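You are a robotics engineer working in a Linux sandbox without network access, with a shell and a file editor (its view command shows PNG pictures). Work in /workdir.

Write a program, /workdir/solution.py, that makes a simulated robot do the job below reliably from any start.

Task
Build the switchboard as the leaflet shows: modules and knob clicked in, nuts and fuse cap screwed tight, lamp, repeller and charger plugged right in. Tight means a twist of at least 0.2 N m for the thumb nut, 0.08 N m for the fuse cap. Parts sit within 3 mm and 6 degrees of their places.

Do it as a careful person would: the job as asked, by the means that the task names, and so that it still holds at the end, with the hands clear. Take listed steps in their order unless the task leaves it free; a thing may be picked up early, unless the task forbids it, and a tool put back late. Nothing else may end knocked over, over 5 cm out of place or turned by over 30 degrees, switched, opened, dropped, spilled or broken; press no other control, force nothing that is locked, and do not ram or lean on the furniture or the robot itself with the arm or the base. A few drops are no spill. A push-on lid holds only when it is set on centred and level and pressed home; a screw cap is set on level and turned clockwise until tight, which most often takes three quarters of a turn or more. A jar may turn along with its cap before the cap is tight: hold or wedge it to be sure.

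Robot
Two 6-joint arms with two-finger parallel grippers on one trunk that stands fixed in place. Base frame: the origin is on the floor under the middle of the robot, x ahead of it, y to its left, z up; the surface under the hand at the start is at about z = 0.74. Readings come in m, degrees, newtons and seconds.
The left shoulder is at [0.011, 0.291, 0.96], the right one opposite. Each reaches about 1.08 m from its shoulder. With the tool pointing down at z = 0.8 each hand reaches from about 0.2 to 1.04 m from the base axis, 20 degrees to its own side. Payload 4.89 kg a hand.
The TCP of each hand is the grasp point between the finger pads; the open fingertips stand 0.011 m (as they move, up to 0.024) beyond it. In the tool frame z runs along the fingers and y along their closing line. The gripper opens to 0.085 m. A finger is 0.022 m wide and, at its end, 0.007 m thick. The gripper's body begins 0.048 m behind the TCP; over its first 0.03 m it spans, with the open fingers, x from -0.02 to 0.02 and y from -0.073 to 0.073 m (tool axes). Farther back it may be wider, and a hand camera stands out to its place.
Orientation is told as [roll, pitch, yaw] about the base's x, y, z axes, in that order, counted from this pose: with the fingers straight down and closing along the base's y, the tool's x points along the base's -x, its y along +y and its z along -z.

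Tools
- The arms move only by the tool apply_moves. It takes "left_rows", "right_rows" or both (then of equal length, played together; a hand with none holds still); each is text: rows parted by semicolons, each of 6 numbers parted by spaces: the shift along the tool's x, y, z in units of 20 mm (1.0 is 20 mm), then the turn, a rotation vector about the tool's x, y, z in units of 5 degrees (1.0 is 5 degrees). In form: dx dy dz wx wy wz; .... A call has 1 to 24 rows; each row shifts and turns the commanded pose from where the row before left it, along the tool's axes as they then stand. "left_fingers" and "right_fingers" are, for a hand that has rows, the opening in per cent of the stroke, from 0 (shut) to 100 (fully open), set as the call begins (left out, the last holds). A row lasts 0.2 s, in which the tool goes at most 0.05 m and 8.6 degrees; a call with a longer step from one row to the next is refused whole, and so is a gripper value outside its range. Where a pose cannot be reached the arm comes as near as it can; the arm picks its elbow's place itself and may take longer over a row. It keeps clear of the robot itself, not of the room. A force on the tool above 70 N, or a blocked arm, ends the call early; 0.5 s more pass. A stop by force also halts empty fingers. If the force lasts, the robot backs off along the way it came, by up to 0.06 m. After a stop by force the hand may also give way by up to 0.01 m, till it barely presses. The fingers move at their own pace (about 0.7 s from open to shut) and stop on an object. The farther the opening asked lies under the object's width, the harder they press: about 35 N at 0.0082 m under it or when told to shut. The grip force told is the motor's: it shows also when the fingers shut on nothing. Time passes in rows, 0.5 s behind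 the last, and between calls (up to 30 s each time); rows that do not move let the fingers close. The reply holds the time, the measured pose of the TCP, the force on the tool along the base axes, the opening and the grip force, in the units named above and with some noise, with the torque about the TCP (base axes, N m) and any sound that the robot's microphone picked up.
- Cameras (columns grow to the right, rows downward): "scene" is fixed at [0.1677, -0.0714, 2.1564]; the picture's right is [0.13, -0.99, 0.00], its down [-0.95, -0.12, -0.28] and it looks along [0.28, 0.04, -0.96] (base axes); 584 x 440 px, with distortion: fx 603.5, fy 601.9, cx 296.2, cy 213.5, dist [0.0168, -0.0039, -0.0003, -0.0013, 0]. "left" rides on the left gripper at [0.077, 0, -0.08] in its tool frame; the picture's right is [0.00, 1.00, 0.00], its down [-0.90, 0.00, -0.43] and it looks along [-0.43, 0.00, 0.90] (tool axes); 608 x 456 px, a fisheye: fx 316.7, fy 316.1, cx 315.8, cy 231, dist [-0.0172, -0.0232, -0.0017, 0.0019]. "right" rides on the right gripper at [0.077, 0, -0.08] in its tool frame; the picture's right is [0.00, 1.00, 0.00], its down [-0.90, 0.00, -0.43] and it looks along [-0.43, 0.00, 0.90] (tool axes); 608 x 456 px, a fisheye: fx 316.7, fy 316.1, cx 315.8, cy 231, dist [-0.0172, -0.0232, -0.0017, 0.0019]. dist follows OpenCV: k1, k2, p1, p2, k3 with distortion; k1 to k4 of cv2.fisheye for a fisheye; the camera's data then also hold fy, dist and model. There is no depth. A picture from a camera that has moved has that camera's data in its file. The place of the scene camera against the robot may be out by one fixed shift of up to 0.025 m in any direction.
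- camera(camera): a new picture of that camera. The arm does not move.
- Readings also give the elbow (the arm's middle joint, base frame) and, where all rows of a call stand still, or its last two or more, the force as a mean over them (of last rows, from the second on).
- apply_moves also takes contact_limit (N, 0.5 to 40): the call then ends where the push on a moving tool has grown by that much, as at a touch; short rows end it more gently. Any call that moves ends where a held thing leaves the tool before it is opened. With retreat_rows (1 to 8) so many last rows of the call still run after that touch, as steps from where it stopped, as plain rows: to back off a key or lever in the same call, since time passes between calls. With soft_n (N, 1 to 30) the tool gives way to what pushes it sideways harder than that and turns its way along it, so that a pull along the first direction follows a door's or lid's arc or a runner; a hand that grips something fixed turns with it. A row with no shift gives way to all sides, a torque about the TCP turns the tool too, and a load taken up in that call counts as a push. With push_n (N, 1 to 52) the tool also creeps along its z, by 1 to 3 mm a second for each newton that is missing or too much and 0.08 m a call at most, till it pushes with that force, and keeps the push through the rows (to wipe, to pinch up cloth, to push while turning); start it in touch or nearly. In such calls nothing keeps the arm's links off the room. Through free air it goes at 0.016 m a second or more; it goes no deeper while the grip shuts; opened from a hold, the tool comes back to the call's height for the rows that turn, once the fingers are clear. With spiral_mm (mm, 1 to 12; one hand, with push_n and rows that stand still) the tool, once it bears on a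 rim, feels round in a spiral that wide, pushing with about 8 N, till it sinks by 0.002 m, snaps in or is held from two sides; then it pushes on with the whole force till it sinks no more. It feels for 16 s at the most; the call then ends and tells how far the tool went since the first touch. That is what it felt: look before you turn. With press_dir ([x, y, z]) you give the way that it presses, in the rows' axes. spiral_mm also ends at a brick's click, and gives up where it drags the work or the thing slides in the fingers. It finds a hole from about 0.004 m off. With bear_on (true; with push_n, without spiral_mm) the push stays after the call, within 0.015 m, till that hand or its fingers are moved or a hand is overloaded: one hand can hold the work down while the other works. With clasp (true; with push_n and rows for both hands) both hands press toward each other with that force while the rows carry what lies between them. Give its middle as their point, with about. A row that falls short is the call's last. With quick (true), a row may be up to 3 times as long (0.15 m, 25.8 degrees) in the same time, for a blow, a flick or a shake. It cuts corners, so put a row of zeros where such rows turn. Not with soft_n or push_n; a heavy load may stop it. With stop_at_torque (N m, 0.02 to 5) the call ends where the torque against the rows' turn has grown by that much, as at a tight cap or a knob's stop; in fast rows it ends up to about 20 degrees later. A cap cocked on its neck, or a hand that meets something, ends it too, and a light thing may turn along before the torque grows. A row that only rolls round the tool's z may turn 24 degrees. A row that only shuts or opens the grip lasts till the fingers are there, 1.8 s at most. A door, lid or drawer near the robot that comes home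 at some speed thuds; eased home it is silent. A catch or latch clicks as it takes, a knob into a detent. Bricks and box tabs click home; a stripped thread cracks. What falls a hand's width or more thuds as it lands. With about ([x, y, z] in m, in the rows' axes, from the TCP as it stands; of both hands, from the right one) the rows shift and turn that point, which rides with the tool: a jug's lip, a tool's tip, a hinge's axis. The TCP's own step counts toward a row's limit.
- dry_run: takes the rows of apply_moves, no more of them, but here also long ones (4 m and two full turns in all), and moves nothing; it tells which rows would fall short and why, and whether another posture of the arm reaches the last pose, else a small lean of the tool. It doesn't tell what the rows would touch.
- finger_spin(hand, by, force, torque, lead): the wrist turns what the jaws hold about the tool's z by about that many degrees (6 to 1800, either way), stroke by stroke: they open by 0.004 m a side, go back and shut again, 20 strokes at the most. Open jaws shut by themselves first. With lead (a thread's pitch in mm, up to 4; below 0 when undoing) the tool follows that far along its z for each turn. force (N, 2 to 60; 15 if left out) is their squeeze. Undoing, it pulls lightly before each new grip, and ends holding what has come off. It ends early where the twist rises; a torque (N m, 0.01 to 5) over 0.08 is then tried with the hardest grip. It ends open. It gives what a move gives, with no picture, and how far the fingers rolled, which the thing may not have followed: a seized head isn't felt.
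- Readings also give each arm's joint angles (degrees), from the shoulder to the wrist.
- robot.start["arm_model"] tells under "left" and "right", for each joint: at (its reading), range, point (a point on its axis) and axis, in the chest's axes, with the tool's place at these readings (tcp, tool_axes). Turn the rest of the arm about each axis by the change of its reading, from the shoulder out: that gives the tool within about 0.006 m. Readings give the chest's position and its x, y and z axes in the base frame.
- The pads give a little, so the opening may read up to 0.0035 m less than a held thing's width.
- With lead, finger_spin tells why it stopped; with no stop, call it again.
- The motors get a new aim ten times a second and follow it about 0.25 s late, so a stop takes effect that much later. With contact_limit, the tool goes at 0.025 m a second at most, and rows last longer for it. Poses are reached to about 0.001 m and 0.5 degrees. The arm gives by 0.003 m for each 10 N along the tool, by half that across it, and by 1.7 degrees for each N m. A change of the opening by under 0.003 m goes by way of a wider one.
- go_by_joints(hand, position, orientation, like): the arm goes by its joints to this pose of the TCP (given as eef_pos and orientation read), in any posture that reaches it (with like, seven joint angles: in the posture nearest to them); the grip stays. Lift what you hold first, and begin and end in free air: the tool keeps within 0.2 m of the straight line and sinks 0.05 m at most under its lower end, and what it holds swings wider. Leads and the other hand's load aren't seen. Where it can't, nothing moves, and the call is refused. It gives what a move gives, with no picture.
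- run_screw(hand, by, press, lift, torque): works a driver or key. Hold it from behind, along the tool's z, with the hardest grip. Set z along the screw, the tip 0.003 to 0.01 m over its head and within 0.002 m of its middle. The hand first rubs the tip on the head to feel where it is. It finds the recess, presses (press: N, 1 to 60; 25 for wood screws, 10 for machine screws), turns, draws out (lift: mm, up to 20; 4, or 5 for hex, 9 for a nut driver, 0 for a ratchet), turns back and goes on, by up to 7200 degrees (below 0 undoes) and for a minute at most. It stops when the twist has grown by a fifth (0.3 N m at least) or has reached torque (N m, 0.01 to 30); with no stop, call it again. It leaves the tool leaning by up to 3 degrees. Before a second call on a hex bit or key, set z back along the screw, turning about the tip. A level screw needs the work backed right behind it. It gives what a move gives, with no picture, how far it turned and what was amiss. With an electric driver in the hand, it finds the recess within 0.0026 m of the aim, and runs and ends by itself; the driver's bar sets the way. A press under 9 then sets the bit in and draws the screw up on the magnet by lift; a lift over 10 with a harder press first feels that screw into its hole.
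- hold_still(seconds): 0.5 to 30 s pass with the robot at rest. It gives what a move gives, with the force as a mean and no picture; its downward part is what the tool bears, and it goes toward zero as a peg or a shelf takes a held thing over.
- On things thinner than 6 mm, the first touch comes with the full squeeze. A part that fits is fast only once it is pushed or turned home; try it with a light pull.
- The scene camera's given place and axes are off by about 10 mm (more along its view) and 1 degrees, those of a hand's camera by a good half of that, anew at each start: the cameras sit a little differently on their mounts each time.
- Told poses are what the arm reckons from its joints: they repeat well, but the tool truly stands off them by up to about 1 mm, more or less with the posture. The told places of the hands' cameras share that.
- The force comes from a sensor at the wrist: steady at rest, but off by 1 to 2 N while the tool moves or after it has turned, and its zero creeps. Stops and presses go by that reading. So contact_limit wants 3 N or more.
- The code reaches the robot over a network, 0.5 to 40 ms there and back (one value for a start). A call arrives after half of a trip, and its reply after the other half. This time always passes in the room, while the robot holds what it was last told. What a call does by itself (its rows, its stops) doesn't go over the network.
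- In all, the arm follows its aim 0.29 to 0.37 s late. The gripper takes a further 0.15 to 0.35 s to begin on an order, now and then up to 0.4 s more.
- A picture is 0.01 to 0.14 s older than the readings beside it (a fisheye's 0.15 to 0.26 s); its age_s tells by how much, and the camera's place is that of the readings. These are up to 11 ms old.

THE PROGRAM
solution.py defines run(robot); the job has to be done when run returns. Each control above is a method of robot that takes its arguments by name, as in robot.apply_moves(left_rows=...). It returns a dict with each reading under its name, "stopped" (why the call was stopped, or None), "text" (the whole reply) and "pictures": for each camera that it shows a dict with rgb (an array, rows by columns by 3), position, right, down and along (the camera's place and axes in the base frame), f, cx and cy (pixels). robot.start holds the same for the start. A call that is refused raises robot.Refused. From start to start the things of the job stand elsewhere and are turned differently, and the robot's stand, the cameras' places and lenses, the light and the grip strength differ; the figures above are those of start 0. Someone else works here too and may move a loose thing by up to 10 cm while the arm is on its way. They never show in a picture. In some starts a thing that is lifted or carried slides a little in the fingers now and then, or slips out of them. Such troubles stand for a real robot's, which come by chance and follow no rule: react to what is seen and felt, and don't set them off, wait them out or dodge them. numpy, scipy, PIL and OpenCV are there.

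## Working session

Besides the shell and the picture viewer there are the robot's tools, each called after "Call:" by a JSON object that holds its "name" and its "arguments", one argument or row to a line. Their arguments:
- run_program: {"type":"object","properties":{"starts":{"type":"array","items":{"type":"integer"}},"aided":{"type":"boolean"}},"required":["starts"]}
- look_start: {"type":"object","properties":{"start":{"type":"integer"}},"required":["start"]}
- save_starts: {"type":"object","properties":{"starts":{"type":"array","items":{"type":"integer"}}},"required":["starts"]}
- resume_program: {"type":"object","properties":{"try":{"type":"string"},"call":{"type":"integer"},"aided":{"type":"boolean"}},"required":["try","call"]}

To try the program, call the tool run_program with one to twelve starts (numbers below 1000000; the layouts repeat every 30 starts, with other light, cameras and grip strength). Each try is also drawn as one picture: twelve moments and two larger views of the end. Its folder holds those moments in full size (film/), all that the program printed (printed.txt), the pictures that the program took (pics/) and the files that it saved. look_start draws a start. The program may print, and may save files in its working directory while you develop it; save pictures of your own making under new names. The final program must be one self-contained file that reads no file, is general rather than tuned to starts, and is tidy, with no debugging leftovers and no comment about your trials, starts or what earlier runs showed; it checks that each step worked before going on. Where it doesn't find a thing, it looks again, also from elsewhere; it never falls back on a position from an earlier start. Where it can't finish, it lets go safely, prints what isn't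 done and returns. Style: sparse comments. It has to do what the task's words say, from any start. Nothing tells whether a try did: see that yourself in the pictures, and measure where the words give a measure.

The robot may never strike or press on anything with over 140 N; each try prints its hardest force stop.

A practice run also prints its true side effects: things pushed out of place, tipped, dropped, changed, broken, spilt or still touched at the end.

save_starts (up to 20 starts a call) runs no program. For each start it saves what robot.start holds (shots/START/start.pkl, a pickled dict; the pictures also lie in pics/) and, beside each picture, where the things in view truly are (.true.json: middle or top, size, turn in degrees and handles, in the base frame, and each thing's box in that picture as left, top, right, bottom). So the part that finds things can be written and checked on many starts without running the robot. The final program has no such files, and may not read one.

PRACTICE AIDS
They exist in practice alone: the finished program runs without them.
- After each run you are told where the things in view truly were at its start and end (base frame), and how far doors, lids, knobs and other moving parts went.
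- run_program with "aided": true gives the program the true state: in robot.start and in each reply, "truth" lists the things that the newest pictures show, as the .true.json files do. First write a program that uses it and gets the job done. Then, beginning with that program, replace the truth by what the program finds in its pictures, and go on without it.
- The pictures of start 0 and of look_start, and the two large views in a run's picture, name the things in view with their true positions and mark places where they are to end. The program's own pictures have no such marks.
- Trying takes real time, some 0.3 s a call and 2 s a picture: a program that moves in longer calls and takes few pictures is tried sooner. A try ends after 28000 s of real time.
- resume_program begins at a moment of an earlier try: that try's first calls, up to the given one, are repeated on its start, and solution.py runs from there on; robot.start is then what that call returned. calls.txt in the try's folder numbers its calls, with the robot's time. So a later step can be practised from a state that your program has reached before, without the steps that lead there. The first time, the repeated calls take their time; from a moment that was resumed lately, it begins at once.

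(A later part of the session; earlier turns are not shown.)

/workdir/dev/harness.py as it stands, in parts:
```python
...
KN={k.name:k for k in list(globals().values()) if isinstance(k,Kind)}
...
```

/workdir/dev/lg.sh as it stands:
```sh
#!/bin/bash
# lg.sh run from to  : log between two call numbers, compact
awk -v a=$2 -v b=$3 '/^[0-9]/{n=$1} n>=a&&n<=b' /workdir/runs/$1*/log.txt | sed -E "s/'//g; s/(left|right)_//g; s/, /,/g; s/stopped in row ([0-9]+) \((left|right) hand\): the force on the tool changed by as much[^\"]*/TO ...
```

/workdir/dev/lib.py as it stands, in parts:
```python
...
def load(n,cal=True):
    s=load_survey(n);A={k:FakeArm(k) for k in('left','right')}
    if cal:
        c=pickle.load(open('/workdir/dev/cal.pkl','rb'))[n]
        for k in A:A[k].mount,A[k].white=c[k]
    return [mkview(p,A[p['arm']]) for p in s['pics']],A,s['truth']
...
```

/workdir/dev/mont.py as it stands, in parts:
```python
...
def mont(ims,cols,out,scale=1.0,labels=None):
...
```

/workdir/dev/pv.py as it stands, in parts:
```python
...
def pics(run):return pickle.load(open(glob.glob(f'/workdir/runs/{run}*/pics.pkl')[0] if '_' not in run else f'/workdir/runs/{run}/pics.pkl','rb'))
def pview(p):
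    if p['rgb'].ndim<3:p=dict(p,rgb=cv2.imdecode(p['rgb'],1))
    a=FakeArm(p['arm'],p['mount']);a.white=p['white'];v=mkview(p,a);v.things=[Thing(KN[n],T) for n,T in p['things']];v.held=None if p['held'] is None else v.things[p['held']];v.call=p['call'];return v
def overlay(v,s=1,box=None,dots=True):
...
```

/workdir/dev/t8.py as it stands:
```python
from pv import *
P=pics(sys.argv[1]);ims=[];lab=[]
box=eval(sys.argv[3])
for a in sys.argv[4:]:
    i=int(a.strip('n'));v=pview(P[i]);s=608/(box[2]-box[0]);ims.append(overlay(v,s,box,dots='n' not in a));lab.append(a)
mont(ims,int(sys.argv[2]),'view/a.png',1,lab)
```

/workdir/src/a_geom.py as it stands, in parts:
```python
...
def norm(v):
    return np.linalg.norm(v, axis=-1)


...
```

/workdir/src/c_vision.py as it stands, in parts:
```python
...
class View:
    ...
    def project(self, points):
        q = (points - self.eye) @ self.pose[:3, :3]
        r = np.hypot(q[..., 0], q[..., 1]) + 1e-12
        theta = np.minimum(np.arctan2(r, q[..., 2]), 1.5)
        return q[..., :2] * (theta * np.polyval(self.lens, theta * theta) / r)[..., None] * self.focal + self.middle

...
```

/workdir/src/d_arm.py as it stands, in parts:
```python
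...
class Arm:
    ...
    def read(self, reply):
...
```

Call:
{"name": "run_program", "arguments": {
  "starts": [11,25,6,3,4]
}}

```text
start 11: the program ran to its end; ended at 1514 s after 598 calls; force stops 0; side effects: none; picture: runs/024_start11/film.png
truly, at the start (base frame, m): surface box middle [0.752, 0.0, 0.777], turned 12.0 degrees; module grid middle [0.48, 0.292, 0.752], turned -41.0 degrees; cover plate middle [0.774, 0.318, 0.772], turned -102.0 degrees; cartridge fuse middle [0.654, -0.449, 0.752], turned -26.0 degrees; socket module middle [0.788, -0.17, 0.764], turned -90.0 degrees; switch module middle [0.703, -0.155, 0.766], turned -90.0 degrees; switch module middle [0.703, -0.199, 0.766], turned -90.0 degrees; socket module middle [0.788, -0.245, 0.764], turned -90.0 degrees; fuse module middle [0.703, -0.243, 0.77], turned -90.0 degrees; pilot module middle [0.703, -0.287, 0.765], turned -90.0 degrees; dimmer module middle [0.703, -0.331, 0.771], turned -90.0 degrees; switch module middle [0.703, -0.375, 0.766], turned -90.0 degrees; socket module middle [0.788, -0.32, 0.764], turned -90.0 degrees; thumb nut middle [0.489, -0.166, 0.747], turned -138.0 degrees; thumb nut middle [0.63, -0.249, 0.755], turned -127.0 degrees; fuse cap middle [0.647, -0.313, 0.76], turned -22.0 degrees
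truly, at the end (base frame, m): surface box middle [0.746, -0.001, 0.777], turned 11.0 degrees; module grid middle [0.746, -0.001, 0.792], turned 11.0 degrees; cover plate middle [0.747, -0.001, 0.81], turned -169.0 degrees; cartridge fuse middle [0.693, -0.045, 0.822], turned 45.0 degrees; socket module middle [0.693, 0.022, 0.794], turned 11.0 degrees; switch module middle [0.752, 0.033, 0.795], turned -169.0 degrees; switch module middle [0.764, -0.032, 0.795], turned -169.0 degrees; socket module middle [0.787, 0.04, 0.794], turned 12.0 degrees; fuse module middle [0.694, -0.045, 0.799], turned -169.0 degrees; pilot module middle [0.717, -0.04, 0.794], turned -169.0 degrees; dimmer module middle [0.741, -0.036, 0.8], turned 11.0 degrees; switch module middle [0.728, 0.029, 0.795], turned 11.0 degrees; socket module middle [0.8, -0.025, 0.794], turned 11.0 degrees; thumb nut middle [0.835, 0.016, 0.812], turned 165.0 degrees; thumb nut middle [0.658, -0.018, 0.812], turned -119.0 degrees; fuse cap middle [0.627, -0.285, 0.76], turned -20.0 degrees
solution.py:1806: UserWarning: Gimbal lock detected. Setting third angle to zero since it is not possible to uniquely determine all angles.
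  if after:after(r,*a,**k)
Stopped: the fuse cap cannot be brought upright
Not fitted: fuse cap, charger, repeller, lamp
calls 598 pics 144 real 1397 cpu 58 46:TROUBLE the grid slipped out; 53:review 495.1 313.3 807.5 -> 22 things; 57:review 479.2 292.5 755.4 -> 22 things; 154:TROUBLE the switch has moved; 161:gone switch; 165:review 703.4 -198.9 765.9 -> 22 things; 317:TROUBLE the cover slipped out; 324:review 763.6 191.6 896.2 -> 22 things; 328:review 772.7 319.3 762.4 -> 22 things; 451:detour fuse cap; 472:detour fuse cap; 488:detour fuse cap; 509:detour fuse cap; 525:detour fuse cap; 547:detour fuse cap; 563:detour fuse cap; 584:detour fuse cap

start 25: the program ran to its end; ended at 1903 s after 598 calls; force stops 0; side effects: none; picture: runs/024_start25/film.png
truly, at the start (base frame, m): surface box middle [0.635, 0.039, 0.777], turned 148.0 degrees; module grid middle [0.575, 0.313, 0.756], turned 180.0 degrees; cover plate middle [0.768, 0.349, 0.772], turned -87.0 degrees; cartridge fuse middle [0.529, -0.42, 0.752], turned 59.0 degrees; socket module middle [0.717, -0.171, 0.764], turned -106.0 degrees; switch module middle [0.653, -0.155, 0.766], turned -90.0 degrees; switch module middle [0.625, -0.194, 0.766], turned -88.0 degrees; socket module middle [0.738, -0.245, 0.764], turned -90.0 degrees; fuse module middle [0.653, -0.243, 0.77], turned -90.0 degrees; pilot module middle [0.653, -0.287, 0.765], turned -90.0 degrees; dimmer module middle [0.653, -0.331, 0.771], turned -90.0 degrees; switch module middle [0.628, -0.386, 0.766], turned -12.0 degrees; socket module middle [0.738, -0.32, 0.764], turned -90.0 degrees; thumb nut middle [0.509, -0.218, 0.747], turned 125.0 degrees; thumb nut middle [0.573, -0.225, 0.755], turned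 -90.0 degrees; fuse cap middle [0.547, -0.334, 0.76], turned 8.0 degrees
truly, at the end (base frame, m): surface box middle [0.634, 0.037, 0.777], turned 148.0 degrees; module grid middle [0.633, 0.037, 0.792], turned 148.0 degrees; cover plate middle [0.634, 0.036, 0.81], turned 148.0 degrees; cartridge fuse middle [0.702, 0.034, 0.823], turned 87.0 degrees; socket module middle [0.656, -0.017, 0.794], turned -32.0 degrees; switch module middle [0.626, 0.003, 0.795], turned 148.0 degrees; switch module middle [0.64, 0.071, 0.796], turned 149.0 degrees; socket module middle [0.575, 0.034, 0.794], turned -31.0 degrees; fuse module middle [0.702, 0.034, 0.8], turned 149.0 degrees; pilot module middle [0.681, 0.046, 0.794], turned -32.0 degrees; dimmer module middle [0.66, 0.059, 0.8], turned -32.0 degrees; switch module middle [0.606, 0.015, 0.795], turned -32.0 degrees; socket module middle [0.609, 0.09, 0.795], turned -31.0 degrees; thumb nut middle [0.557, 0.084, 0.812], turned 118.0 degrees; thumb nut middle [0.71, -0.01, 0.812], turned -142.0 degrees; fuse cap middle [0.608, -0.286, 0.76], turned 11.0 degrees
solution.py:1806: UserWarning: Gimbal lock detected. Setting third angle to zero since it is not possible to uniquely determine all angles.
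  if after:after(r,*a,**k)
Stopped: the fuse cap cannot be brought upright
Not fitted: fuse cap, charger, repeller, lamp
calls 598 pics 138 real 1992 cpu 57 127:TROUBLE the switch has moved; 134:gone switch; 138:review 625.0 -193.4 765.8 -> 22 things; 356:TROUBLE the thumb nut is not fast in its seat; 377:TROUBLE the thumb nut is not fast in its seat; 451:detour fuse cap; 472:detour fuse cap; 488:detour fuse cap; 509:detour fuse cap; 525:detour fuse cap; 546:detour fuse cap; 562:detour fuse cap; 583:detour fuse cap

start 6: the program ran to its end; ended at 1072 s after 414 calls; force stops 0; side effects: none; picture: runs/024_start6/film.png
truly, at the start (base frame, m): surface box middle [0.452, -0.012, 0.777], turned -141.0 degrees; module grid middle [0.44, 0.284, 0.753], turned -136.0 degrees; cover plate middle [0.705, 0.392, 0.759], turned 13.0 degrees; cartridge fuse middle [0.44, -0.509, 0.752], turned -166.0 degrees; socket module middle [0.688, -0.22, 0.764], turned -90.0 degrees; switch module middle [0.603, -0.205, 0.766], turned -90.0 degrees; switch module middle [0.603, -0.249, 0.766], turned -90.0 degrees; socket module middle [0.709, -0.289, 0.764], turned -15.0 degrees; fuse module middle [0.617, -0.293, 0.77], turned -70.0 degrees; pilot module middle [0.603, -0.337, 0.765], turned -90.0 degrees; dimmer module middle [0.603, -0.381, 0.771], turned -90.0 degrees; switch module middle [0.603, -0.425, 0.766], turned -90.0 degrees; socket module middle [0.688, -0.37, 0.764], turned -90.0 degrees; thumb nut middle [0.443, -0.201, 0.747], turned 68.0 degrees; thumb nut middle [0.536, -0.278, 0.755], turned -86.0 degrees; fuse cap middle [0.521, -0.332, 0.76], turned 128.0 degrees
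truly, at the end (base frame, m): surface box middle [0.45, -0.014, 0.777], turned -141.0 degrees; module grid middle [0.449, -0.014, 0.792], turned -141.0 degrees; cover plate middle [0.45, -0.014, 0.81], turned 39.0 degrees; cartridge fuse middle [0.476, 0.049, 0.822], turned -67.0 degrees; socket module middle [0.507, -0.009, 0.794], turned -141.0 degrees; switch module middle [0.479, -0.032, 0.795], turned -141.0 degrees; switch module middle [0.461, -0.047, 0.795], turned -141.0 degrees; socket module middle [0.433, -0.07, 0.794], turned 39.0 degrees; fuse module middle [0.475, 0.049, 0.799], turned 39.0 degrees; pilot module middle [0.457, 0.034, 0.794], turned 39.0 degrees; dimmer module middle [0.438, 0.02, 0.8], turned 39.0 degrees; switch module middle [0.419, 0.005, 0.796], turned 38.0 degrees; socket module middle [0.391, -0.018, 0.794], turned 39.0 degrees; thumb nut middle [0.38, -0.071, 0.812], turned 12.0 degrees; thumb nut middle [0.52, 0.042, 0.812], turned -107.0 degrees; fuse cap middle [0.521, -0.332, 0.76], turned 128.0 degrees
Stopped: no place to look from
Not fitted: fuse cap, charger, repeller, lamp
calls 414 pics 91 real 1006 cpu 48 388:TROUBLE no place to look from; 391:TROUBLE no place to look from; 394:TROUBLE no place to look from; 397:TROUBLE no place to look from; 400:TROUBLE no place to look from; 403:TROUBLE no place to look from; 406:TROUBLE no place to look from; 409:TROUBLE no place to look from

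start 3: the program ran to its end; ended at 1522 s after 571 calls; force stops 0; side effects: none; picture: runs/024_start3/film.png
truly, at the start (base frame, m): surface box middle [0.458, -0.094, 0.777], turned -8.0 degrees; module grid middle [0.479, 0.22, 0.755], turned 8.0 degrees; cover plate middle [0.803, 0.286, 0.759], turned -172.0 degrees; cartridge fuse middle [0.535, -0.534, 0.752], turned 173.0 degrees; socket module middle [0.688, -0.27, 0.764], turned -90.0 degrees; switch module middle [0.603, -0.255, 0.766], turned -90.0 degrees; switch module middle [0.603, -0.299, 0.766], turned -90.0 degrees; socket module middle [0.703, -0.336, 0.764], turned 89.0 degrees; fuse module middle [0.603, -0.343, 0.77], turned -90.0 degrees; pilot module middle [0.603, -0.387, 0.765], turned -90.0 degrees; dimmer module middle [0.565, -0.458, 0.771], turned -149.0 degrees; switch module middle [0.604, -0.533, 0.758], turned -83.0 degrees; socket module middle [0.688, -0.42, 0.764], turned -90.0 degrees; thumb nut middle [0.431, -0.253, 0.747], turned 62.0 degrees; thumb nut middle [0.519, -0.344, 0.755], turned -19.0 degrees; fuse cap middle [0.486, -0.459, 0.76], turned -3.0 degrees
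truly, at the end (base frame, m): surface box middle [0.456, -0.095, 0.777], turned -7.0 degrees; module grid middle [0.456, -0.096, 0.792], turned -7.0 degrees; cover plate middle [0.457, -0.096, 0.81], turned 173.0 degrees; cartridge fuse middle [0.393, -0.121, 0.823], turned -109.0 degrees; socket module middle [0.413, -0.057, 0.794], turned -7.0 degrees; switch module middle [0.464, -0.13, 0.795], turned 172.0 degrees; switch module middle [0.472, -0.065, 0.795], turned -7.0 degrees; socket module middle [0.508, -0.069, 0.794], turned 173.0 degrees; fuse module middle [0.393, -0.121, 0.8], turned -9.0 degrees; pilot module middle [0.416, -0.124, 0.794], turned -7.0 degrees; dimmer module middle [0.44, -0.127, 0.8], turned 173.0 degrees; switch module middle [0.449, -0.061, 0.795], turned -7.0 degrees; socket module middle [0.5, -0.135, 0.794], turned -8.0 degrees; thumb nut middle [0.367, -0.084, 0.812], turned -5.0 degrees; thumb nut middle [0.546, -0.107, 0.812], turned -71.0 degrees; fuse cap middle [0.393, -0.121, 0.827], turned -23.0 degrees
solution.py:1806: UserWarning: Gimbal lock detected. Setting third angle to zero since it is not possible to uniquely determine all angles.
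  if after:after(r,*a,**k)
Stopped: no place to look from
Not fitted: fuse cap, charger, repeller, lamp
calls 571 pics 137 real 1492 cpu 57 353:TROUBLE the fuse lies askew in the fingers; 372:TROUBLE the fuse lies askew in the fingers; 425:detour fuse cap; 446:detour fuse cap; 462:detour fuse cap; 484:detour fuse cap; 523:does not sit fuse cap; 523:TROUBLE the fuse cap is not fast in its seat; 530:detour fuse cap; 532:TROUBLE the fuse cap has moved; 539:gone fuse cap; 543:review 393.5 -120.7 825.0 -> 22 things; 547:gone fuse cap; 551:review 198.3 -36.8 750.9 -> 21 things; 555:review 456.5 -96.1 777.3 -> 21 things; 559:review 600.0 -250.0 740.0 -> 21 things; 563:review 400.0 -250.0 740.0 -> 22 things; 563:TROUBLE no place to look from; 566:TROUBLE no place to look from

start 4: the program ran to its end; ended at 1608 s after 589 calls; force stops 0; side effects: none; picture: runs/024_start4/film.png
truly, at the start (base frame, m): surface box middle [0.604, 0.047, 0.777], turned -25.0 degrees; module grid middle [0.464, 0.428, 0.752], turned -95.0 degrees; cover plate middle [0.714, 0.348, 0.772], turned -95.0 degrees; cartridge fuse middle [0.495, -0.457, 0.752], turned -77.0 degrees; socket module middle [0.688, -0.17, 0.764], turned -90.0 degrees; switch module middle [0.603, -0.155, 0.766], turned -90.0 degrees; switch module middle [0.603, -0.199, 0.766], turned -90.0 degrees; socket module middle [0.688, -0.245, 0.764], turned -90.0 degrees; fuse module middle [0.603, -0.243, 0.77], turned -90.0 degrees; pilot module middle [0.603, -0.287, 0.765], turned -90.0 degrees; dimmer module middle [0.603, -0.331, 0.771], turned -90.0 degrees; switch module middle [0.638, -0.438, 0.751], turned 142.0 degrees; socket module middle [0.67, -0.316, 0.764], turned 180.0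 degrees; thumb nut middle [0.502, -0.187, 0.755], turned -135.0 degrees; thumb nut middle [0.415, -0.158, 0.747], turned 168.0 degrees; fuse cap middle [0.523, -0.315, 0.76], turned -90.0 degrees
truly, at the end (base frame, m): surface box middle [0.601, 0.044, 0.777], turned -25.0 degrees; module grid middle [0.6, 0.043, 0.792], turned -25.0 degrees; cover plate middle [0.601, 0.044, 0.81], turned 155.0 degrees; cartridge fuse middle [0.532, 0.038, 0.823], turned -7.0 degrees; socket module middle [0.571, 0.094, 0.794], turned -24.0 degrees; switch module middle [0.603, 0.079, 0.795], turned 155.0 degrees; switch module middle [0.625, 0.069, 0.795], turned 154.0 degrees; socket module middle [0.658, 0.053, 0.794], turned -25.0 degrees; fuse module middle [0.532, 0.039, 0.8], turned 154.0 degrees; pilot module middle [0.554, 0.029, 0.794], turned 156.0 degrees; dimmer module middle [0.576, 0.019, 0.8], turned -24.0 degrees; switch module middle [0.598, 0.009, 0.795], turned 155.0 degrees; socket module middle [0.63, -0.007, 0.794], turned 155.0 degrees; thumb nut middle [0.682, 0.006, 0.812], turned -124.0 degrees; thumb nut middle [0.519, 0.082, 0.812], turned 151.0 degrees; fuse cap middle [0.532, 0.038, 0.827], turned -40.0 degrees
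solution.py:1806: UserWarning: Gimbal lock detected. Setting third angle to zero since it is not possible to uniquely determine all angles.
  if after:after(r,*a,**k)
Stopped: the fuse cap has moved
Not fitted: fuse cap, charger, repeller, lamp
calls 589 pics 136 real 1582 cpu 61 169:detour switch; 187:detour switch; 302:TROUBLE the cover slipped out; 309:review 713.3 347.6 829.0 -> 22 things; 313:review 712.7 347.6 761.2 -> 22 things; 439:detour fuse cap; 460:detour fuse cap; 476:detour fuse cap; 498:detour fuse cap; 515:detour fuse cap; 536:detour fuse cap; 575:does not sit fuse cap; 575:TROUBLE the fuse cap is not fast in its seat; 582:detour fuse cap; 584:TROUBLE the fuse cap has moved
```

```bash
cd /workdir; for s in 11 25 3 4 6; do echo == $s; grep -E "study fuse cap|^# fuse cap|^# knob" runs/024_start$s/log.txt | head -6 | cut -c1-110; done; n=$(grep -m1 -oP "refine study fuse cap \[\K\d+" runs/024_start11/log.txt); m=$(grep -m1 -oP "refine study fuse cap \[\K\d+" runs/024_start4/log.txt); python dev/t8.py 024_start11 2 "(265,195,365,270)" ${n}n $((n+1))n
```

```text
== 11
# knob 780.8 -432.8 739.7 0.4 -0.0 0.9
# fuse cap 647.1 -313.2 747.8 -0.8 0.0 -3.6
#  refine study fuse cap [112, 113] 0.8 0.4 -1.9 0.9 -0.7 3.5 s0.82 l0.76
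#  study fuse cap 647.8 -312.9 770.0 -180.0 -0.0 -0.0
#  refine study fuse cap [115, 116] 1.6 -2.0 -3.0 -0.4 -0.6 -0.1 s0.69 l0.75
#  study fuse cap 616.3 -283.5 759.0 -180.0 -90.0 0.4
== 25
# knob 737.1 -377.1 747.4 1.7 -0.1 -0.8
# fuse cap 546.8 -333.6 747.2 -2.4 0.2 -0.4
#  refine study fuse cap [106, 107] 0.4 -0.0 -0.5 2.0 -1.0 -2.9 s0.71 l0.80
#  study fuse cap 547.0 -333.6 770.8 180.0 -0.0 0.0
#  refine study fuse cap [109, 110] 1.3 0.1 -3.2 -0.9 -0.1 -3.0 s0.64 l0.76
#  study fuse cap 595.6 -285.0 759.0 -180.0 -87.5 0.3
== 3
# knob 687.9 -478.3 746.5 3.5 -0.9 -2.0
# fuse cap 485.8 -458.9 747.1 0.9 -0.7 1.9
#  refine study fuse cap [99, 100] 0.8 -0.1 -0.7 -0.9 -0.1 -2.0 s0.75 l0.82
#  study fuse cap 486.4 -459.0 770.3 -180.0 -0.0 -0.0
#  refine study fuse cap [102, 103] 1.6 1.3 -1.3 0.3 -1.2 -5.1 s0.65 l0.75
#  study fuse cap 597.6 -337.7 759.0 -180.0 -90.0 0.2
== 4
# knob 713.8 -380.8 748.7 0.7 0.6 -0.2
# fuse cap 521.6 -315.9 748.6 -1.4 -0.4 -1.7
#  refine study fuse cap [104, 105] 1.1 0.3 -1.8 1.6 -0.3 5.6 s0.77 l0.69
#  study fuse cap 522.7 -315.7 770.7 -180.0 -0.0 -0.0
#  refine study fuse cap [107, 108] 1.9 2.8 -3.1 -0.2 -0.6 -5.6 s0.62 l0.73
#  study fuse cap 595.7 -338.3 759.6 180.0 -90.0 -0.1
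== 6
# knob 723.6 -449.6 748.6 0.1 -1.2 0.0
# fuse cap 198.7 -350.7 746.9 85.5 0.6 176.2
```

View /workdir/view/a.png

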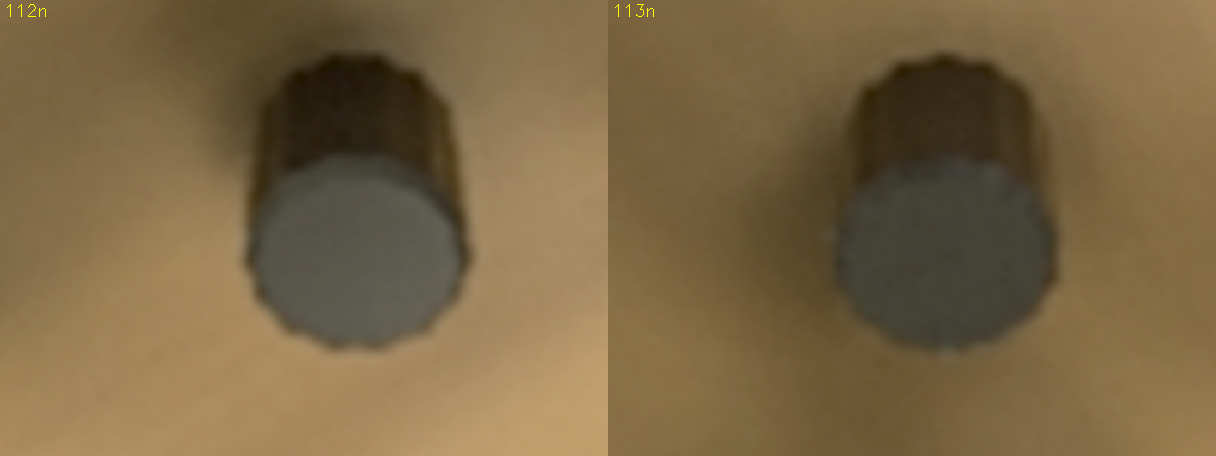

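```bash
cd /workdir && cat > dev/crops.py <<'E'
"""crops.py kind size cols run[:regex] ... : crops round a kind in the pictures named by log lines"""
from pv import *
import re
def crop(v,t,n,dots,pad=1.5):
    m=v.project(t.centre);r=pad*t.shape.radius*v.focal[0]/norm(t.centre-v.eye)
    return cv2.resize(overlay(v,n/2/r,(m[0]-r,m[1]-r,m[0]+r,m[1]+r),dots),(n,n))
if __name__=='__main__':
    kind=KN[sys.argv[1]];n=abs(int(sys.argv[2]));dots=int(sys.argv[2])>0;ims=[];lab=[]
    for a in sys.argv[4:]:
        run,pat=a.split(':');P=pics(run)
        ids=eval('['+pat+']') if pat[0].isdigit() else [int(i) for m in re.finditer(pat+r' \[([\d, ]+)\]',open(f'/workdir/runs/{run}/log.txt').read()) for i in m[1].split(',')]
        for i in dict.fromkeys(ids):
            v=pview(P[i]);ts=[t for t in v.things if t.kind is kind]
            t=v.held if v.held in ts else min(ts,key=lambda t:norm(t.centre-v.tool[:3,3]));ims.append(crop(v,t,n,dots,1.25));lab.append(f'{run[9:]}:{i}')
    mont(ims,int(sys.argv[3]),'view/a.png',1,lab)
E
python dev/crops.py 'fuse cap' -150 8 024_start11:112,115,116,117,118,120,121,122,123,124,125,126 024_start4:107,108,109,110,112,113,114,115,116,117,118,131,132,133,134,135; dev/lg.sh 024_start4 560 589 200 | grep -v "# at"
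```

```text
560 t1458 r {rows: 20} p[534. 39. 883.1] o[-0.2,0.0,34.7] F[1.5,0.1,6.1] w22.8 g22.5 
561 pic 131
# fit check_hold [131] -0.8 0.0 -0.1 -0.0 0.0 0.0 s0.68
# fit check_hold [131] 0.1 -0.1 1.0 0.0 -0.1 0.0 s0.67
# fit check_hold [131] -0.7 0.0 -0.3 -0.0 -0.1 0.0 s0.69
# fit sight_box [131] 0.2 0.1 -0.4 -0.0 0.0 -0.0 s0.76
# fit take_aim [131] -0.1 -0.4 -0.0 0.0 0.0 -0.0 s0.77
562 t1460 r {soft_n: 30,rows: 1} p[533.9 38.9 883.1] o[-0.2,0.0,34.6] F[-0.2,0.1,-0.2] w22.8 g21.9 
563 t1461 r {soft_n: 30,rows: 3} p[533. 38.3 878.5] o[0.3,0.1,35.5] F[-0.1,0.4,0.3] w22.8 g21.9 
564 t1462 r {soft_n: 30,rows: 2} p[532.7 36.7 876.5] o[-0.2,-0.5,35.0] F[0.5,-0.2,-0.4] w22.8 g21.7 
565 t1464 r {contact_limit: 4,rows: 10} p[533. 37.7 856. ] o[-0.2,-0.5,35.0] F[0.6,0.3,0.8] w22.8 g21.1 ["TOUCH9"]
566 t1482 r {push_n: 8,spiral_mm: 4,rows: 5} p[530.6 36.5 855.6] o[0.7,-1.3,34.7] F[13.6,3.6,9.0] w22.8 g21.5 [went: [-0.0024,-0.0009,-0.0003]]
# insert True -0.2 1.6 3.3 -0.7 -1.2 -0.3
567 t1484 r {push_n: 8,rows: 5} p[530.3 36.4 855.7] o[0.8,-1.3,34.6] F[12.7,4.6,8.3] w22.8 g21.9 
568 t1488 r {push_n: 5,rows: 20} p[529.9 36.8 854.6] o[0.9,2.0,-85.3] F[8.6,2.1,5.0] w22.8 g21.8 
569 t1489 r {soft_n: 30,rows: 1} p[529.9 36.8 854.6] o[0.9,1.9,-85.3] F[10.0,3.5,12.7] w22.8 g21.2 
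570 t1552 r finger_spin {by: 900,force: 15,torque: 0.18,lead: 1.6} p[532.7 36.7 851.8] o[0.0,1.2,-85.4] F[0.3,0.3,-0.1] w34.7 g0.2 [fingers rolled: 900.0,strokes: 6]
571 t1576 r finger_spin {by: 900,force: 15,torque: 0.18,lead: 1.6} p[533.2 37. 852.2] o[1.3,-0.2,16.7] F[1.8,0.7,5.8] w35.4 g0.1 [fingers rolled: 57.0,strokes: 3,stopped: the twist at the wrist rose t
572 t1577 r {fingers: 41.5,rows: 3} p[533.2 37. 852.2] o[1.3,-0.2,16.7] F[1.7,1.1,5.9] w35.4 g0.0 
573 t1578 r {soft_n: 30,rows: 1} p[533.2 37. 852.2] o[1.3,-0.2,16.7] F[0.1,-0.2,0.2] w35.4 g0.0 
574 t1580 r {rows: 7} p[532.9 36.6 907.3] o[1.3,-0.3,16.7] F[-0.1,-0.1,-0.2] w35.4 g0.1 
575 pic 132
# fit sight_box [132] -0.6 -0.9 0.1 -0.0 0.0 0.1 s0.77
# refine sits fuse cap [132] -0.2 -0.8 -2.9 0.0 -0.8 -0.2 s0.73 l0.69
# EVENT does not sit fuse cap
# EVENT TROUBLE the fuse cap is not fast in its seat
576 t1582 r {fingers: 48.53,rows: 3} p[533. 36.7 907.5] o[1.3,-0.3,16.7] F[-0.2,-0.3,0.3] w41.1 g0.1 
577 t1583 r {soft_n: 30,rows: 1} p[533. 36.7 907.5] o[1.3,-0.2,16.7] F[-0.1,0.0,-0.1] w41.1 g0.0 
578 t1585 r {rows: 7} p[532.6 37.1 962.8] o[1.3,-0.3,16.7] F[0.1,0.2,0.5] w41.1 g0.1 
# STEP 15 fuse cap
579 t1589 r {fingers: 100.0,rows: 13} p[532.3 25.9 918.9] o[-0.2,-4.3,89.0] F[1.4,0.6,4.8] w85.3 g0.0 
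580 pic 133
581 t1593 r {fingers: 100.0,rows: 16} p[519.7 38. 918.7] o[0.3,-4.5,-0.6] F[0.2,0.3,-1.2] w85.3 g0.0 
582 pic 134
# refine study fuse cap [133,134] -0.2 -0.5 -2.4 -0.2 -1.1 1.1 s0.71 l0.68
# study fuse cap 532.5 37.4 837.4 -180.0 0.0 0.0
# plan None
# plan None
# plan (cost 1.76 lean 130 w22.5 slack 6/3,-15.4 0.0 -0.9 0.0 -50.0 180.0,621.8 -336.0 759.2 -180.0 90.0 0.0)
# EVENT detour fuse cap
583 t1598 r {fingers: 40.45,rows: 10} p[517.7 36.8 873.6] o[-0.7,-50.0,0.7] F[2.3,2.5,-3.3] w34.7 g0.1 
584 pic 135
# refine grip fuse cap [135] 6.3 -0.5 1.6 -1.7 -4.9 17.5 s0.63 l0.77
# EVENT TROUBLE the fuse cap has moved
585 t1600 r {fingers: 47.71,rows: 3} p[517.7 36.8 873.6] o[-0.7,-50.0,0.7] F[2.3,2.3,-3.5] w40.8 g0.0 
586 t1601 r {soft_n: 30,rows: 1} p[517.7 36.8 873.5] o[-0.7,-50.0,0.7] F[-0.1,0.1,-0.1] w40.8 g0.1 
587 t1603 r {rows: 7} p[517.7 36.7 928.6] o[-0.7,-50.0,0.7] F[0.0,0.2,-1.3] w40.8 g0.1 
588 t1604 l {rows: 5} p[ 400.8 499.8 1049.8] o[0.0,-0.2,0.0] F[-0.3,0.8,0.8] w11.6 g0.0 
589 t1608 r {rows: 15} p[ 397.6 -339.2 1050.6] o[0.1,-0.1,0.0] F[-2.5,-1.8,2.7] w40.8 g0.1 
CHK end 589
```

View /workdir/view/a.png

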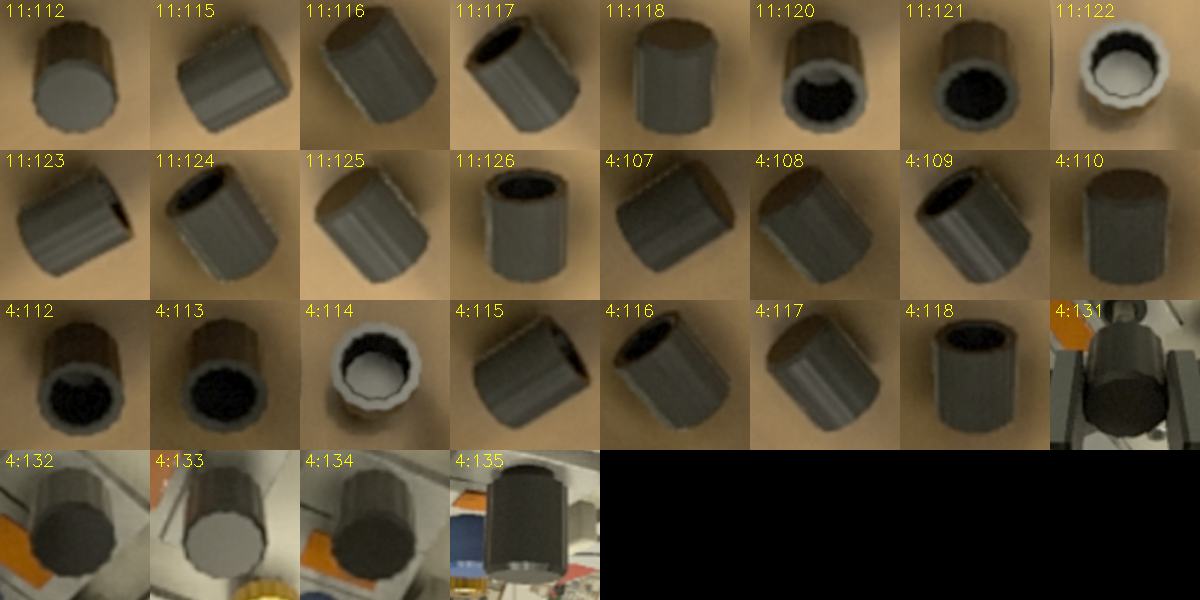

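```bash
cd /workdir && dev/lg.sh 024_start25 120 138 170 | grep -E "^#|pic"; dev/lg.sh 024_start25 343 357 330 | grep -v "check_hold"; dev/lg.sh 024_start25 366 400 330 | grep -E "spin|sits|EVENT|insert"; dev/lg.sh 024_start3 353 353; grep -h "refine sits" runs/024*/log.txt | awk '{k=$4; s=$(NF-1); z=$(NF-5); a[k]=a[k]" "z"/"substr(s,3)} END{for(k in a)print k,a[k]}'
```

```text
121 pic 35
# fit sight_box [35] 0.2 -0.2 0.5 -0.0 -0.0 0.0 s0.76
# refine sits black socket [35] 0.8 -0.1 1.4 -0.8 -1.6 0.5 s0.68 l0.84
# STEP 4 switch
123 pic 36
125 pic 37
# refine study switch [36,37] 0.0 -0.1 -0.7 0.7 -0.4 0.0 s0.69 l0.76
# study switch 625.0 -193.4 747.5 -0.0 0.0 91.7
# plan (cost 0.41 lean 0 w46 slack 6/1.6,0.0 0.0 45.7 180.0 0.0 180.0,627.4 4.1 777.1 0.1 0.1 -31.9)
127 pic 38
# refine grip switch [38] -0.5 -1.9 -0.2 1.9 -1.9 -3.7 s0.06 l-0.73
# EVENT TROUBLE the switch has moved
# STEP 4 switch
132 pic 39
134 pic 40
# refine study switch [39,40] -0.8 -1.4 -1.1 6.7 0.6 -5.2 s0.06 l-0.80
# EVENT gone switch
136 pic 41
138 pic 42
# EVENT review 625.0 -193.4 765.8 -> 22 things
343 t824 r {contact_limit: 4,rows: 7} p[557.9 85.3 842.6] o[0.0,-0.1,42.8] F[0.6,-0.1,0.1] w25.2 g21.0 ["TOUCH5"]
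# at -0.0 -0.3 6.3 -0.2 0.2 -0.1
344 t832 r {push_n: 8,spiral_mm: 4,rows: 5} p[557. 84.5 840.8] o[-0.7,-0.6,43.8] F[0.4,-0.3,0.0] w25.2 g21.0 [went: [-0.0006,-0.0008,-0.0019],stopped in row 5 (right hand): it sank and bears again,or is held from two sides;RESET]
# at -0.8 -0.9 4.5 -0.7 -0.5 0.9
# insert True -0.8 -0.9 4.5 -0.7 -0.5 0.9
345 t834 r {push_n: 8,rows: 5} p[557. 84.5 840.7] o[-0.7,-0.6,43.9] F[-0.8,-1.6,6.4] w25.2 g20.7 
# at -0.8 -0.9 4.4 -0.7 -0.5 1.0
346 t839 r {push_n: 5,rows: 20} p[557.6 85.8 840.2] o[1.0,-0.1,-76.0] F[1.1,16.8,4.4] w25.2 g21.1 
# at 0.1 -0.3 3.9 0.9 -0.2 -118.9
347 t840 r {soft_n: 30,rows: 1} p[557.6 85.7 840.2] o[1.0,0.0,-76.0] F[2.5,5.3,3.3] w25.2 g20.9 
# at 0.0 -0.3 3.9 0.8 -0.1 -118.9
348 t902 r finger_spin {by: 900,force: 15,torque: 0.32,lead: 1.6} p[558.3 85. 837.7] o[0.2,-0.2,-75.8] F[-0.2,-0.3,-0.3] w38.4 g0.1 [fingers rolled: 900.0,strokes: 6]
# at -0.1 -1.3 1.4 0.1 -0.5 -118.7
349 t966 r finger_spin {by: 900,force: 15,torque: 0.32,lead: 1.6} p[558.1 85.1 836.1] o[0.0,-0.8,-75.0] F[0.2,0.5,0.1] w38.4 g0.1 [fingers rolled: 900.0,strokes: 6]
# at -0.5 -1.4 -0.2 0.1 -1.1 -117.9
350 t1035 r finger_spin {by: 900,force: 15,torque: 0.32,lead: 1.6} p[557.7 85.3 834.6] o[0.6,-0.6,-115.2] F[-0.3,3.2,0.5] w39.3 g0.0 [fingers rolled: 760.0,strokes: 6]
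# at -0.8 -1.0 -1.7 0.8 -0.8 -158.1
351 t1100 r finger_spin {by: 900,force: 15,torque: 0.32,lead: 1.6} p[557.8 85.5 833.5] o[-0.4,-1.2,-70.5] F[0.6,0.0,0.2] w39.6 g0.1 [heard: snap,fingers rolled: 494.0,strokes: 7]
# at -0.7 -1.1 -2.8 -0.2 -1.6 -113.4
352 t1170 r finger_spin {by: 900,force: 15,torque: 0.32,lead: 1.6} p[557.8 84.8 833.2] o[-0.7,-1.0,-69.5] F[-0.3,0.0,-0.6] w38.4 g0.0 [fingers rolled: 900.0,strokes: 6]
# at -1.2 -1.6 -3.1 -0.6 -1.5 -112.4
353 t1171 r {fingers: 45.02,rows: 3} p[557.8 84.8 833.1] o[-0.7,-1.0,-69.5] F[0.0,-0.2,0.1] w38.4 g0.1 
354 t1172 r {soft_n: 30,rows: 1} p[557.8 84.8 833.1] o[-0.7,-1.0,-69.5] F[0.1,0.2,0.2] w38.4 g0.1 
355 t1174 r {rows: 7} p[557.7 84.3 888.1] o[-0.7,-1.0,-69.5] F[0.1,-0.2,0.2] w38.4 g0.1 
356 pic 87
# fit sight_box [87] 0.6 0.3 0.3 -0.0 -0.0 0.3 s0.73
# refine sits thumb nut [87] 0.7 0.8 1.0 -1.5 0.3 0.0 s0.73 l0.75
# EVENT TROUBLE the thumb nut is not fast in its seat
357 t1176 r {fingers: 52.05,rows: 3} p[557.7 84.3 888.1] o[-0.7,-1.1,-69.5] F[-0.2,0.1,0.1] w44.4 g0.0 
373 t1208 r finger_spin {by: 900,force: 15,torque: 0.32,lead: 1.6} p[558.4 86.4 829.5] o[0.2,0.1,-120.0] F[1.8,4.3,0.4] w26.0 g20.4 [heard: pop,fingers rolled: 30.0,strokes: 1,stopped: it has come off its thread and is still held]
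# refine sits thumb nut [91] 0.6 0.9 -0.1 1.5 -1.3 -0.1 s0.73 l0.75
# EVENT TROUBLE the thumb nut is not fast in its seat
395 t1318 r finger_spin {by: 900,force: 15,torque: 0.32,lead: 1.6} p[557.7 84.8 833.6] o[0.2,0.1,-117.0] F[-0.2,2.3,0.2] w59.2 g0.1 [fingers rolled: 760.0,strokes: 6]
396 t1391 r finger_spin {by: 900,force: 15,torque: 0.32,lead: 1.6} p[557.3 84.3 833.9] o[0.3,0.2,-76.2] F[0.0,0.0,-0.1] w59.7 g0.1 [fingers rolled: 495.0,strokes: 7]
397 t1456 r finger_spin {by: 900,force: 15,torque: 0.32,lead: 1.6} p[556.8 84.5 833.7] o[0.4,-0.1,-118.6] F[-0.4,2.7,0.0] w59.2 g0.2 [fingers rolled: 760.0,strokes: 5]
398 t1524 r finger_spin {by: 900,force: 15,torque: 0.32,lead: 1.6} p[557.1 84.7 833.6] o[-0.4,-0.6,-6.1] F[1.0,-6.9,-1.2] w59.2 g0.1 [fingers rolled: 397.0,strokes: 7,stopped: it turns too hard,or the strokes slip,at about 0.30 N m]
353 pic 84
# fit check_hold [84] 0.0 -0.0 -0.0 -0.0 0.0 0.0 s0.00
# fit check_hold [84] -0.0 0.0 0.0 0.0 0.0 -0.0 s0.00
# fit check_hold [84] 0.0 -0.0 -0.0 -0.0 0.0 0.0 s0.00
# EVENT TROUBLE the fuse lies askew in the fingers
grid  -0.1/.79 0.3/.83 0.3/.73 -0.5/.83 -0.4/.81
switch  0.7/.88 0.4/.89 0.5/.79 -0.3/.79 -0.2/.79 -0.6/.75 -0.1/.87 -0.1/.88 0.4/.74 0.0/.87 -0.3/.89 -0.3/.81 -0.4/.69 0.6/.80 0.2/.72
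red  -0.9/.91 0.2/.93 -0.7/.89 0.8/.86 1.0/.90
white  1.0/.89 0.5/.93 0.5/.90 0.5/.92 0.9/.82
thumb  0.3/.76 -1.5/.77 -0.3/.76 1.0/.73 -0.1/.73 1.3/.76 0.5/.75 0.2/.78 0.0/.78 -0.2/.78 -0.7/.75 -1.1/.79
dimmer  -0.6/.83 -0.0/.83 -0.6/.83 -0.7/.82 -0.5/.82
knob  0.4/.85 0.4/.85 0.4/.76 1.0/.81 0.3/.80
cover  -0.7/.81 0.1/.82 -0.2/.72 -0.4/.84 0.0/.81
fuse  -1.0/.80 -0.4/.85 -0.7/.85 1.8/.80 -0.4/.84 1.0/.76 -2.6/.76 0.2/.88 0.4/.89 -2.9/.73 -1.0/.80 0.8/.76
black  -0.8/.67 1.4/.68 -1.2/.70 0.2/.60 0.4/.65
pilot  -0.8/.92 -1.4/.83 -0.7/.89 -0.5/.90 -1.3/.78
```

```bash
cd /workdir && dev/lg.sh 024_start25 365 376 330 | grep -v "# at" | cut -c1-250; dev/lg.sh 024_start25 388 394 200| grep -v "# at"; grep -h finger_spin runs/024_start{25,4,3,6,11}/log.txt | sed -E "s/'//g; s/\{[^}]*\}//; s/o\[[^]]*\]//; s/ +/ /g" | tail -n +11 | cut -c1-190
```

```text
365 pic 90
# refine grip thumb nut [90] -0.4 -0.6 1.1 -1.5 1.6 -0.0 s0.77 l0.66
# refine grip thumb nut [88,89,90,90] -0.8 -0.8 1.5 -2.6 2.5 -0.5 s0.79 l0.72
366 t1193 r {soft_n: 30,rows: 1} p[557.9 85.3 869.8] o[-0.2,0.2,30.1] F[-0.2,-0.2,-0.2] w37.2 g0.1 
367 t1194 r {soft_n: 30,rows: 3} p[556.9 84.5 864.2] o[0.2,0.0,30.1] F[0.3,-0.1,0.2] w37.2 g0.0 
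368 t1196 r {contact_limit: 6,rows: 2} p[556.8 84.4 836.2] o[-0.5,-0.2,30.1] F[-0.8,-0.3,-0.6] w37.2 g0.1 
369 t1198 r {fingers: 0.0,rows: 3} p[556.8 84.5 836.2] o[-0.4,-0.2,30.1] F[-0.4,0.3,-0.1] w26.0 g20.8 
370 t1199 r {push_n: 8,rows: 5} p[556.8 84.5 836.1] o[-0.5,-0.3,30.0] F[-2.1,-1.5,8.1] w26.0 g21.0 
371 t1204 r {push_n: 5,rows: 19} p[557.5 85.2 829.7] o[0.2,-0.1,-89.8] F[1.6,15.1,2.6] w26.0 g21.1 
372 t1204 r {soft_n: 30,rows: 1} p[557.5 85.2 829.7] o[0.2,-0.1,-89.9] F[2.5,3.3,2.8] w26.0 g21.1 
373 t1208 r finger_spin {by: 900,force: 15,torque: 0.32,lead: 1.6} p[558.4 86.4 829.5] o[0.2,0.1,-120.0] F[1.8,4.3,0.4] w26.0 g20.4 [heard: pop,fingers rolled: 30.0,strokes: 1,stopped: it has come off its thread and is still held]
374 t1210 r {fingers: 30.48,rows: 3} p[557.7 86. 830.5] o[0.2,0.1,-119.9] F[-0.7,4.6,2.8] w28.4 g0.0 
375 t1212 r {soft_n: 30,rows: 1} p[557.7 85.9 830.8] o[0.5,0.1,-120.0] F[0.7,2.8,3.3] w26.0 g0.1 
376 t1214 r {rows: 7} p[557.7 84.5 885.1] o[0.4,-0.1,-120.1] F[0.4,0.3,-0.5] w26.0 g0.0 
388 t1235 r {soft_n: 30,rows: 1} p[557.1 84.7 869.5] o[-0.4,-0.2,45.2] F[0.0,0.0,0.3] w36.7 g0.0 
389 t1236 r {soft_n: 30,rows: 3} p[557.1 83.7 865. ] o[-0.1,0.2,45.2] F[0.1,0.1,0.3] w36.7 g0.0 
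390 t1238 r {contact_limit: 6,rows: 2} p[557.6 84.4 836.8] o[0.3,-0.1,44.7] F[0.1,0.2,0.0] w36.7 g0.1 
391 t1240 r {fingers: 0.0,rows: 3} p[557.6 84.4 836.8] o[0.3,-0.1,44.8] F[0.0,-1.0,0.4] w25.7 g20.7 
392 t1242 r {push_n: 8,rows: 5} p[557.6 84.4 836.7] o[0.3,-0.2,44.9] F[-1.9,-2.0,8.0] w25.7 g21.0 
393 t1246 r {push_n: 5,rows: 19} p[557.2 86.6 831. ] o[0.3,0.3,-75.0] F[-0.4,17.7,2.8] w25.2 g20.9 
394 t1247 r {soft_n: 30,rows: 1} p[557.2 86.6 830.9] o[0.2,0.3,-75.1] F[1.2,6.1,1.7] w25.2 g21.2 
396 t1391 r finger_spin p[557.3 84.3 833.9] F[0.0, 0.0, -0.1] M[0.02, 0.0, 0.01] w59.7 g0.1 [fingers rolled: 495.0, strokes: 7]
397 t1456 r finger_spin p[556.8 84.5 833.7] F[-0.4, 2.7, 0.0] M[-0.34, -0.07, 0.06] w59.2 g0.2 [fingers rolled: 760.0, strokes: 5]
398 t1524 r finger_spin p[557.1 84.7 833.6] F[1.0, -6.9, -1.2] M[0.96, 0.19, -0.11] w59.2 g0.1 [fingers rolled: 397.0, strokes: 7, stopped: it turns too hard, or the strokes slip, at about 0
357 t780 r finger_spin p[520.5 82.4 836.8] F[0.2, 0.1, -0.8] M[-0.04, 0.04, -0.04] w39.4 g0.0 [fingers rolled: 900.0, strokes: 6]
358 t844 r finger_spin p[520.6 81.9 834.8] F[0.0, 0.4, -0.4] M[-0.03, 0.0, 0.0] w38.4 g0.0 [fingers rolled: 900.0, strokes: 6]
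359 t894 r finger_spin p[520.5 82.9 834. ] F[-0.2, 0.0, -1.2] M[-0.02, -0.02, -0.01] w39.1 g0.2 [fingers rolled: 353.0, strokes: 5, stopped: the twist at the wrist rose to the torque asked f
384 t1015 r finger_spin p[683.6 6.1 836.7] F[-0.1, 0.4, 0.0] M[-0.05, -0.01, 0.01] w40.1 g0.1 [fingers rolled: 900.0, strokes: 6]
385 t1078 r finger_spin p[683.6 5.7 835. ] F[-0.1, -0.2, -0.2] M[0.0, -0.04, 0.0] w39.4 g0.0 [fingers rolled: 900.0, strokes: 6]
386 t1127 r finger_spin p[683.5 5.6 834.1] F[2.0, 0.5, 6.7] M[0.09, 0.14, -0.03] w38.4 g0.0 [fingers rolled: 429.0, strokes: 5, stopped: the twist at the wrist rose to the torque asked for]
570 t1552 r finger_spin p[532.7 36.7 851.8] F[0.3, 0.3, -0.1] M[-0.03, 0.04, 0.0] w34.7 g0.2 [fingers rolled: 900.0, strokes: 6]
571 t1576 r finger_spin p[533.2 37. 852.2] F[1.8, 0.7, 5.8] M[0.04, 0.18, -0.05] w35.4 g0.1 [fingers rolled: 57.0, strokes: 3, stopped: the twist at the wrist rose to the torque asked for]
305 t669 r finger_spin p[367.6 -84.4 839.2] F[-0.4, -1.1, -0.6] M[0.15, -0.06, 0.0] w38.9 g0.1 [fingers rolled: 900.0, strokes: 6]
306 t733 r finger_spin p[367.4 -84. 837.2] F[-0.6, 0.0, -0.4] M[0.01, -0.08, 0.01] w39.6 g0.1 [fingers rolled: 900.0, strokes: 6]
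307 t770 r finger_spin p[367.2 -83.9 836.5] F[3.8, 0.3, 0.9] M[0.12, 0.59, -0.23] w38.5 g0.0 [fingers rolled: 272.0, strokes: 4, stopped: the twist at the wrist rose to the torque asked for]
333 t878 r finger_spin p[ 545.5 -106.7 840.4] F[-0.1, 0.6, 0.2] M[-0.08, 0.0, -0.01] w38.5 g0.1 [fingers rolled: 900.0, strokes: 6]
334 t942 r finger_spin p[ 545.3 -107.3 838.9] F[-0.3, -0.1, 0.6] M[0.03, -0.02, 0.01] w38.5 g0.0 [fingers rolled: 900.0, strokes: 6]
335 t978 r finger_spin p[ 545.4 -107.2 838.6] F[4.1, 1.2, 1.5] M[0.02, 0.64, -0.18] w38.5 g0.0 [fingers rolled: 282.0, strokes: 4, stopped: the twist at the wrist rose to the torque asked fo
518 t1400 r finger_spin p[ 394.1 -121. 850.7] F[1.4, -0.2, -0.2] M[0.06, 0.21, -0.01] w34.9 g0.0 [fingers rolled: 900.0, strokes: 6]
519 t1424 r finger_spin p[ 393.9 -120.8 850.8] F[3.7, 0.2, 1.1] M[0.11, 0.53, -0.18] w34.9 g0.1 [fingers rolled: 66.0, strokes: 3, stopped: the twist at the wrist rose to the torque asked fo
309 t651 r finger_spin p[520.9 41.9 839.5] F[0.6, -0.9, -0.6] M[0.13, 0.08, 0.0] w38.5 g0.1 [fingers rolled: 900.0, strokes: 6]
310 t713 r finger_spin p[520.8 41.6 837.2] F[0.2, -1.0, -1.1] M[0.14, 0.04, 0.0] w38.5 g0.0 [fingers rolled: 900.0, strokes: 6]
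311 t749 r finger_spin p[520.9 42.2 836.2] F[1.0, -3.2, -3.8] M[0.55, -0.01, -0.19] w38.1 g0.1 [fingers rolled: 270.0, strokes: 4, stopped: the twist at the wrist rose to the torque asked fo
337 t854 r finger_spin p[379.7 -72.2 839.4] F[0.7, 0.3, -0.2] M[-0.05, 0.09, -0.01] w38.1 g0.1 [fingers rolled: 900.0, strokes: 6]
338 t917 r finger_spin p[379.5 -72. 836.2] F[1.0, 0.7, 1.1] M[-0.08, 0.15, 0.0] w38.5 g0.1 [fingers rolled: 900.0, strokes: 6]
339 t952 r finger_spin p[379.3 -71.5 835.1] F[0.1, -1.9, -3.0] M[0.36, -0.16, -0.17] w38.1 g0.2 [fingers rolled: 271.0, strokes: 4, stopped: the twist at the wrist rose to the torque asked f
371 t812 r finger_spin p[658.6 -18.4 838.5] F[0.0, -0.2, 0.1] M[0.03, -0.01, 0.01] w38.4 g0.0 [fingers rolled: 900.0, strokes: 6]
372 t877 r finger_spin p[658.4 -17.5 835.8] F[-0.2, 0.1, -0.1] M[-0.03, -0.03, 0.01] w38.4 g0.0 [fingers rolled: 900.0, strokes: 6]
373 t914 r finger_spin p[658.5 -17.5 835.3] F[-0.3, 0.7, 0.5] M[-0.14, -0.18, -0.05] w38.4 g0.2 [fingers rolled: 245.0, strokes: 4, stopped: the twist at the wrist rose to the torque asked f
399 t1025 r finger_spin p[835.4 15.6 839.5] F[-0.2, 0.2, -0.4] M[-0.01, -0.02, -0.01] w38.8 g0.0 [fingers rolled: 900.0, strokes: 6]
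400 t1090 r finger_spin p[835.6 16.1 837.8] F[-0.1, -0.2, 0.5] M[0.03, -0.01, -0.01] w39.5 g0.1 [fingers rolled: 900.0, strokes: 6]
401 t1126 r finger_spin p[835.9 15.9 837.6] F[-0.5, 0.7, 0.5] M[-0.11, -0.16, -0.03] w38.4 g0.1 [fingers rolled: 240.0, strokes: 4, stopped: the twist at the wrist rose to the torque asked f
```

```bash
cd /workdir && python dev/pv.py 024_start6 2 7 12 && python - <<'E'
import pickle
for s in(11,25,6,3,4):
    S=pickle.load(open(f'runs/024_start{s}/chk.pkl','rb'))['s0'];print(s,S['lim'],[(n,d['pose'][:2,3].round(3)) for n,d in S['things'] if n=='parts tray'])
E
```

```text
11 (array([ 0.305, -0.574]), array([1.1, 0.6])) [('parts tray', array([ 0.743, -0.265]))]
25 (array([ 0.254, -0.577]), array([1.1, 0.6])) [('parts tray', array([ 0.692, -0.265]))]
6 (array([ 0.203, -0.628]), array([1.031, 0.596])) [('parts tray', array([ 0.643, -0.317]))]
3 (array([ 0.203, -0.676]), array([1.1  , 0.557])) [('parts tray', array([ 0.643, -0.365]))]
4 (array([ 0.203, -0.58 ]), array([1.1, 0.6])) [('parts tray', array([ 0.642, -0.266]))]
```

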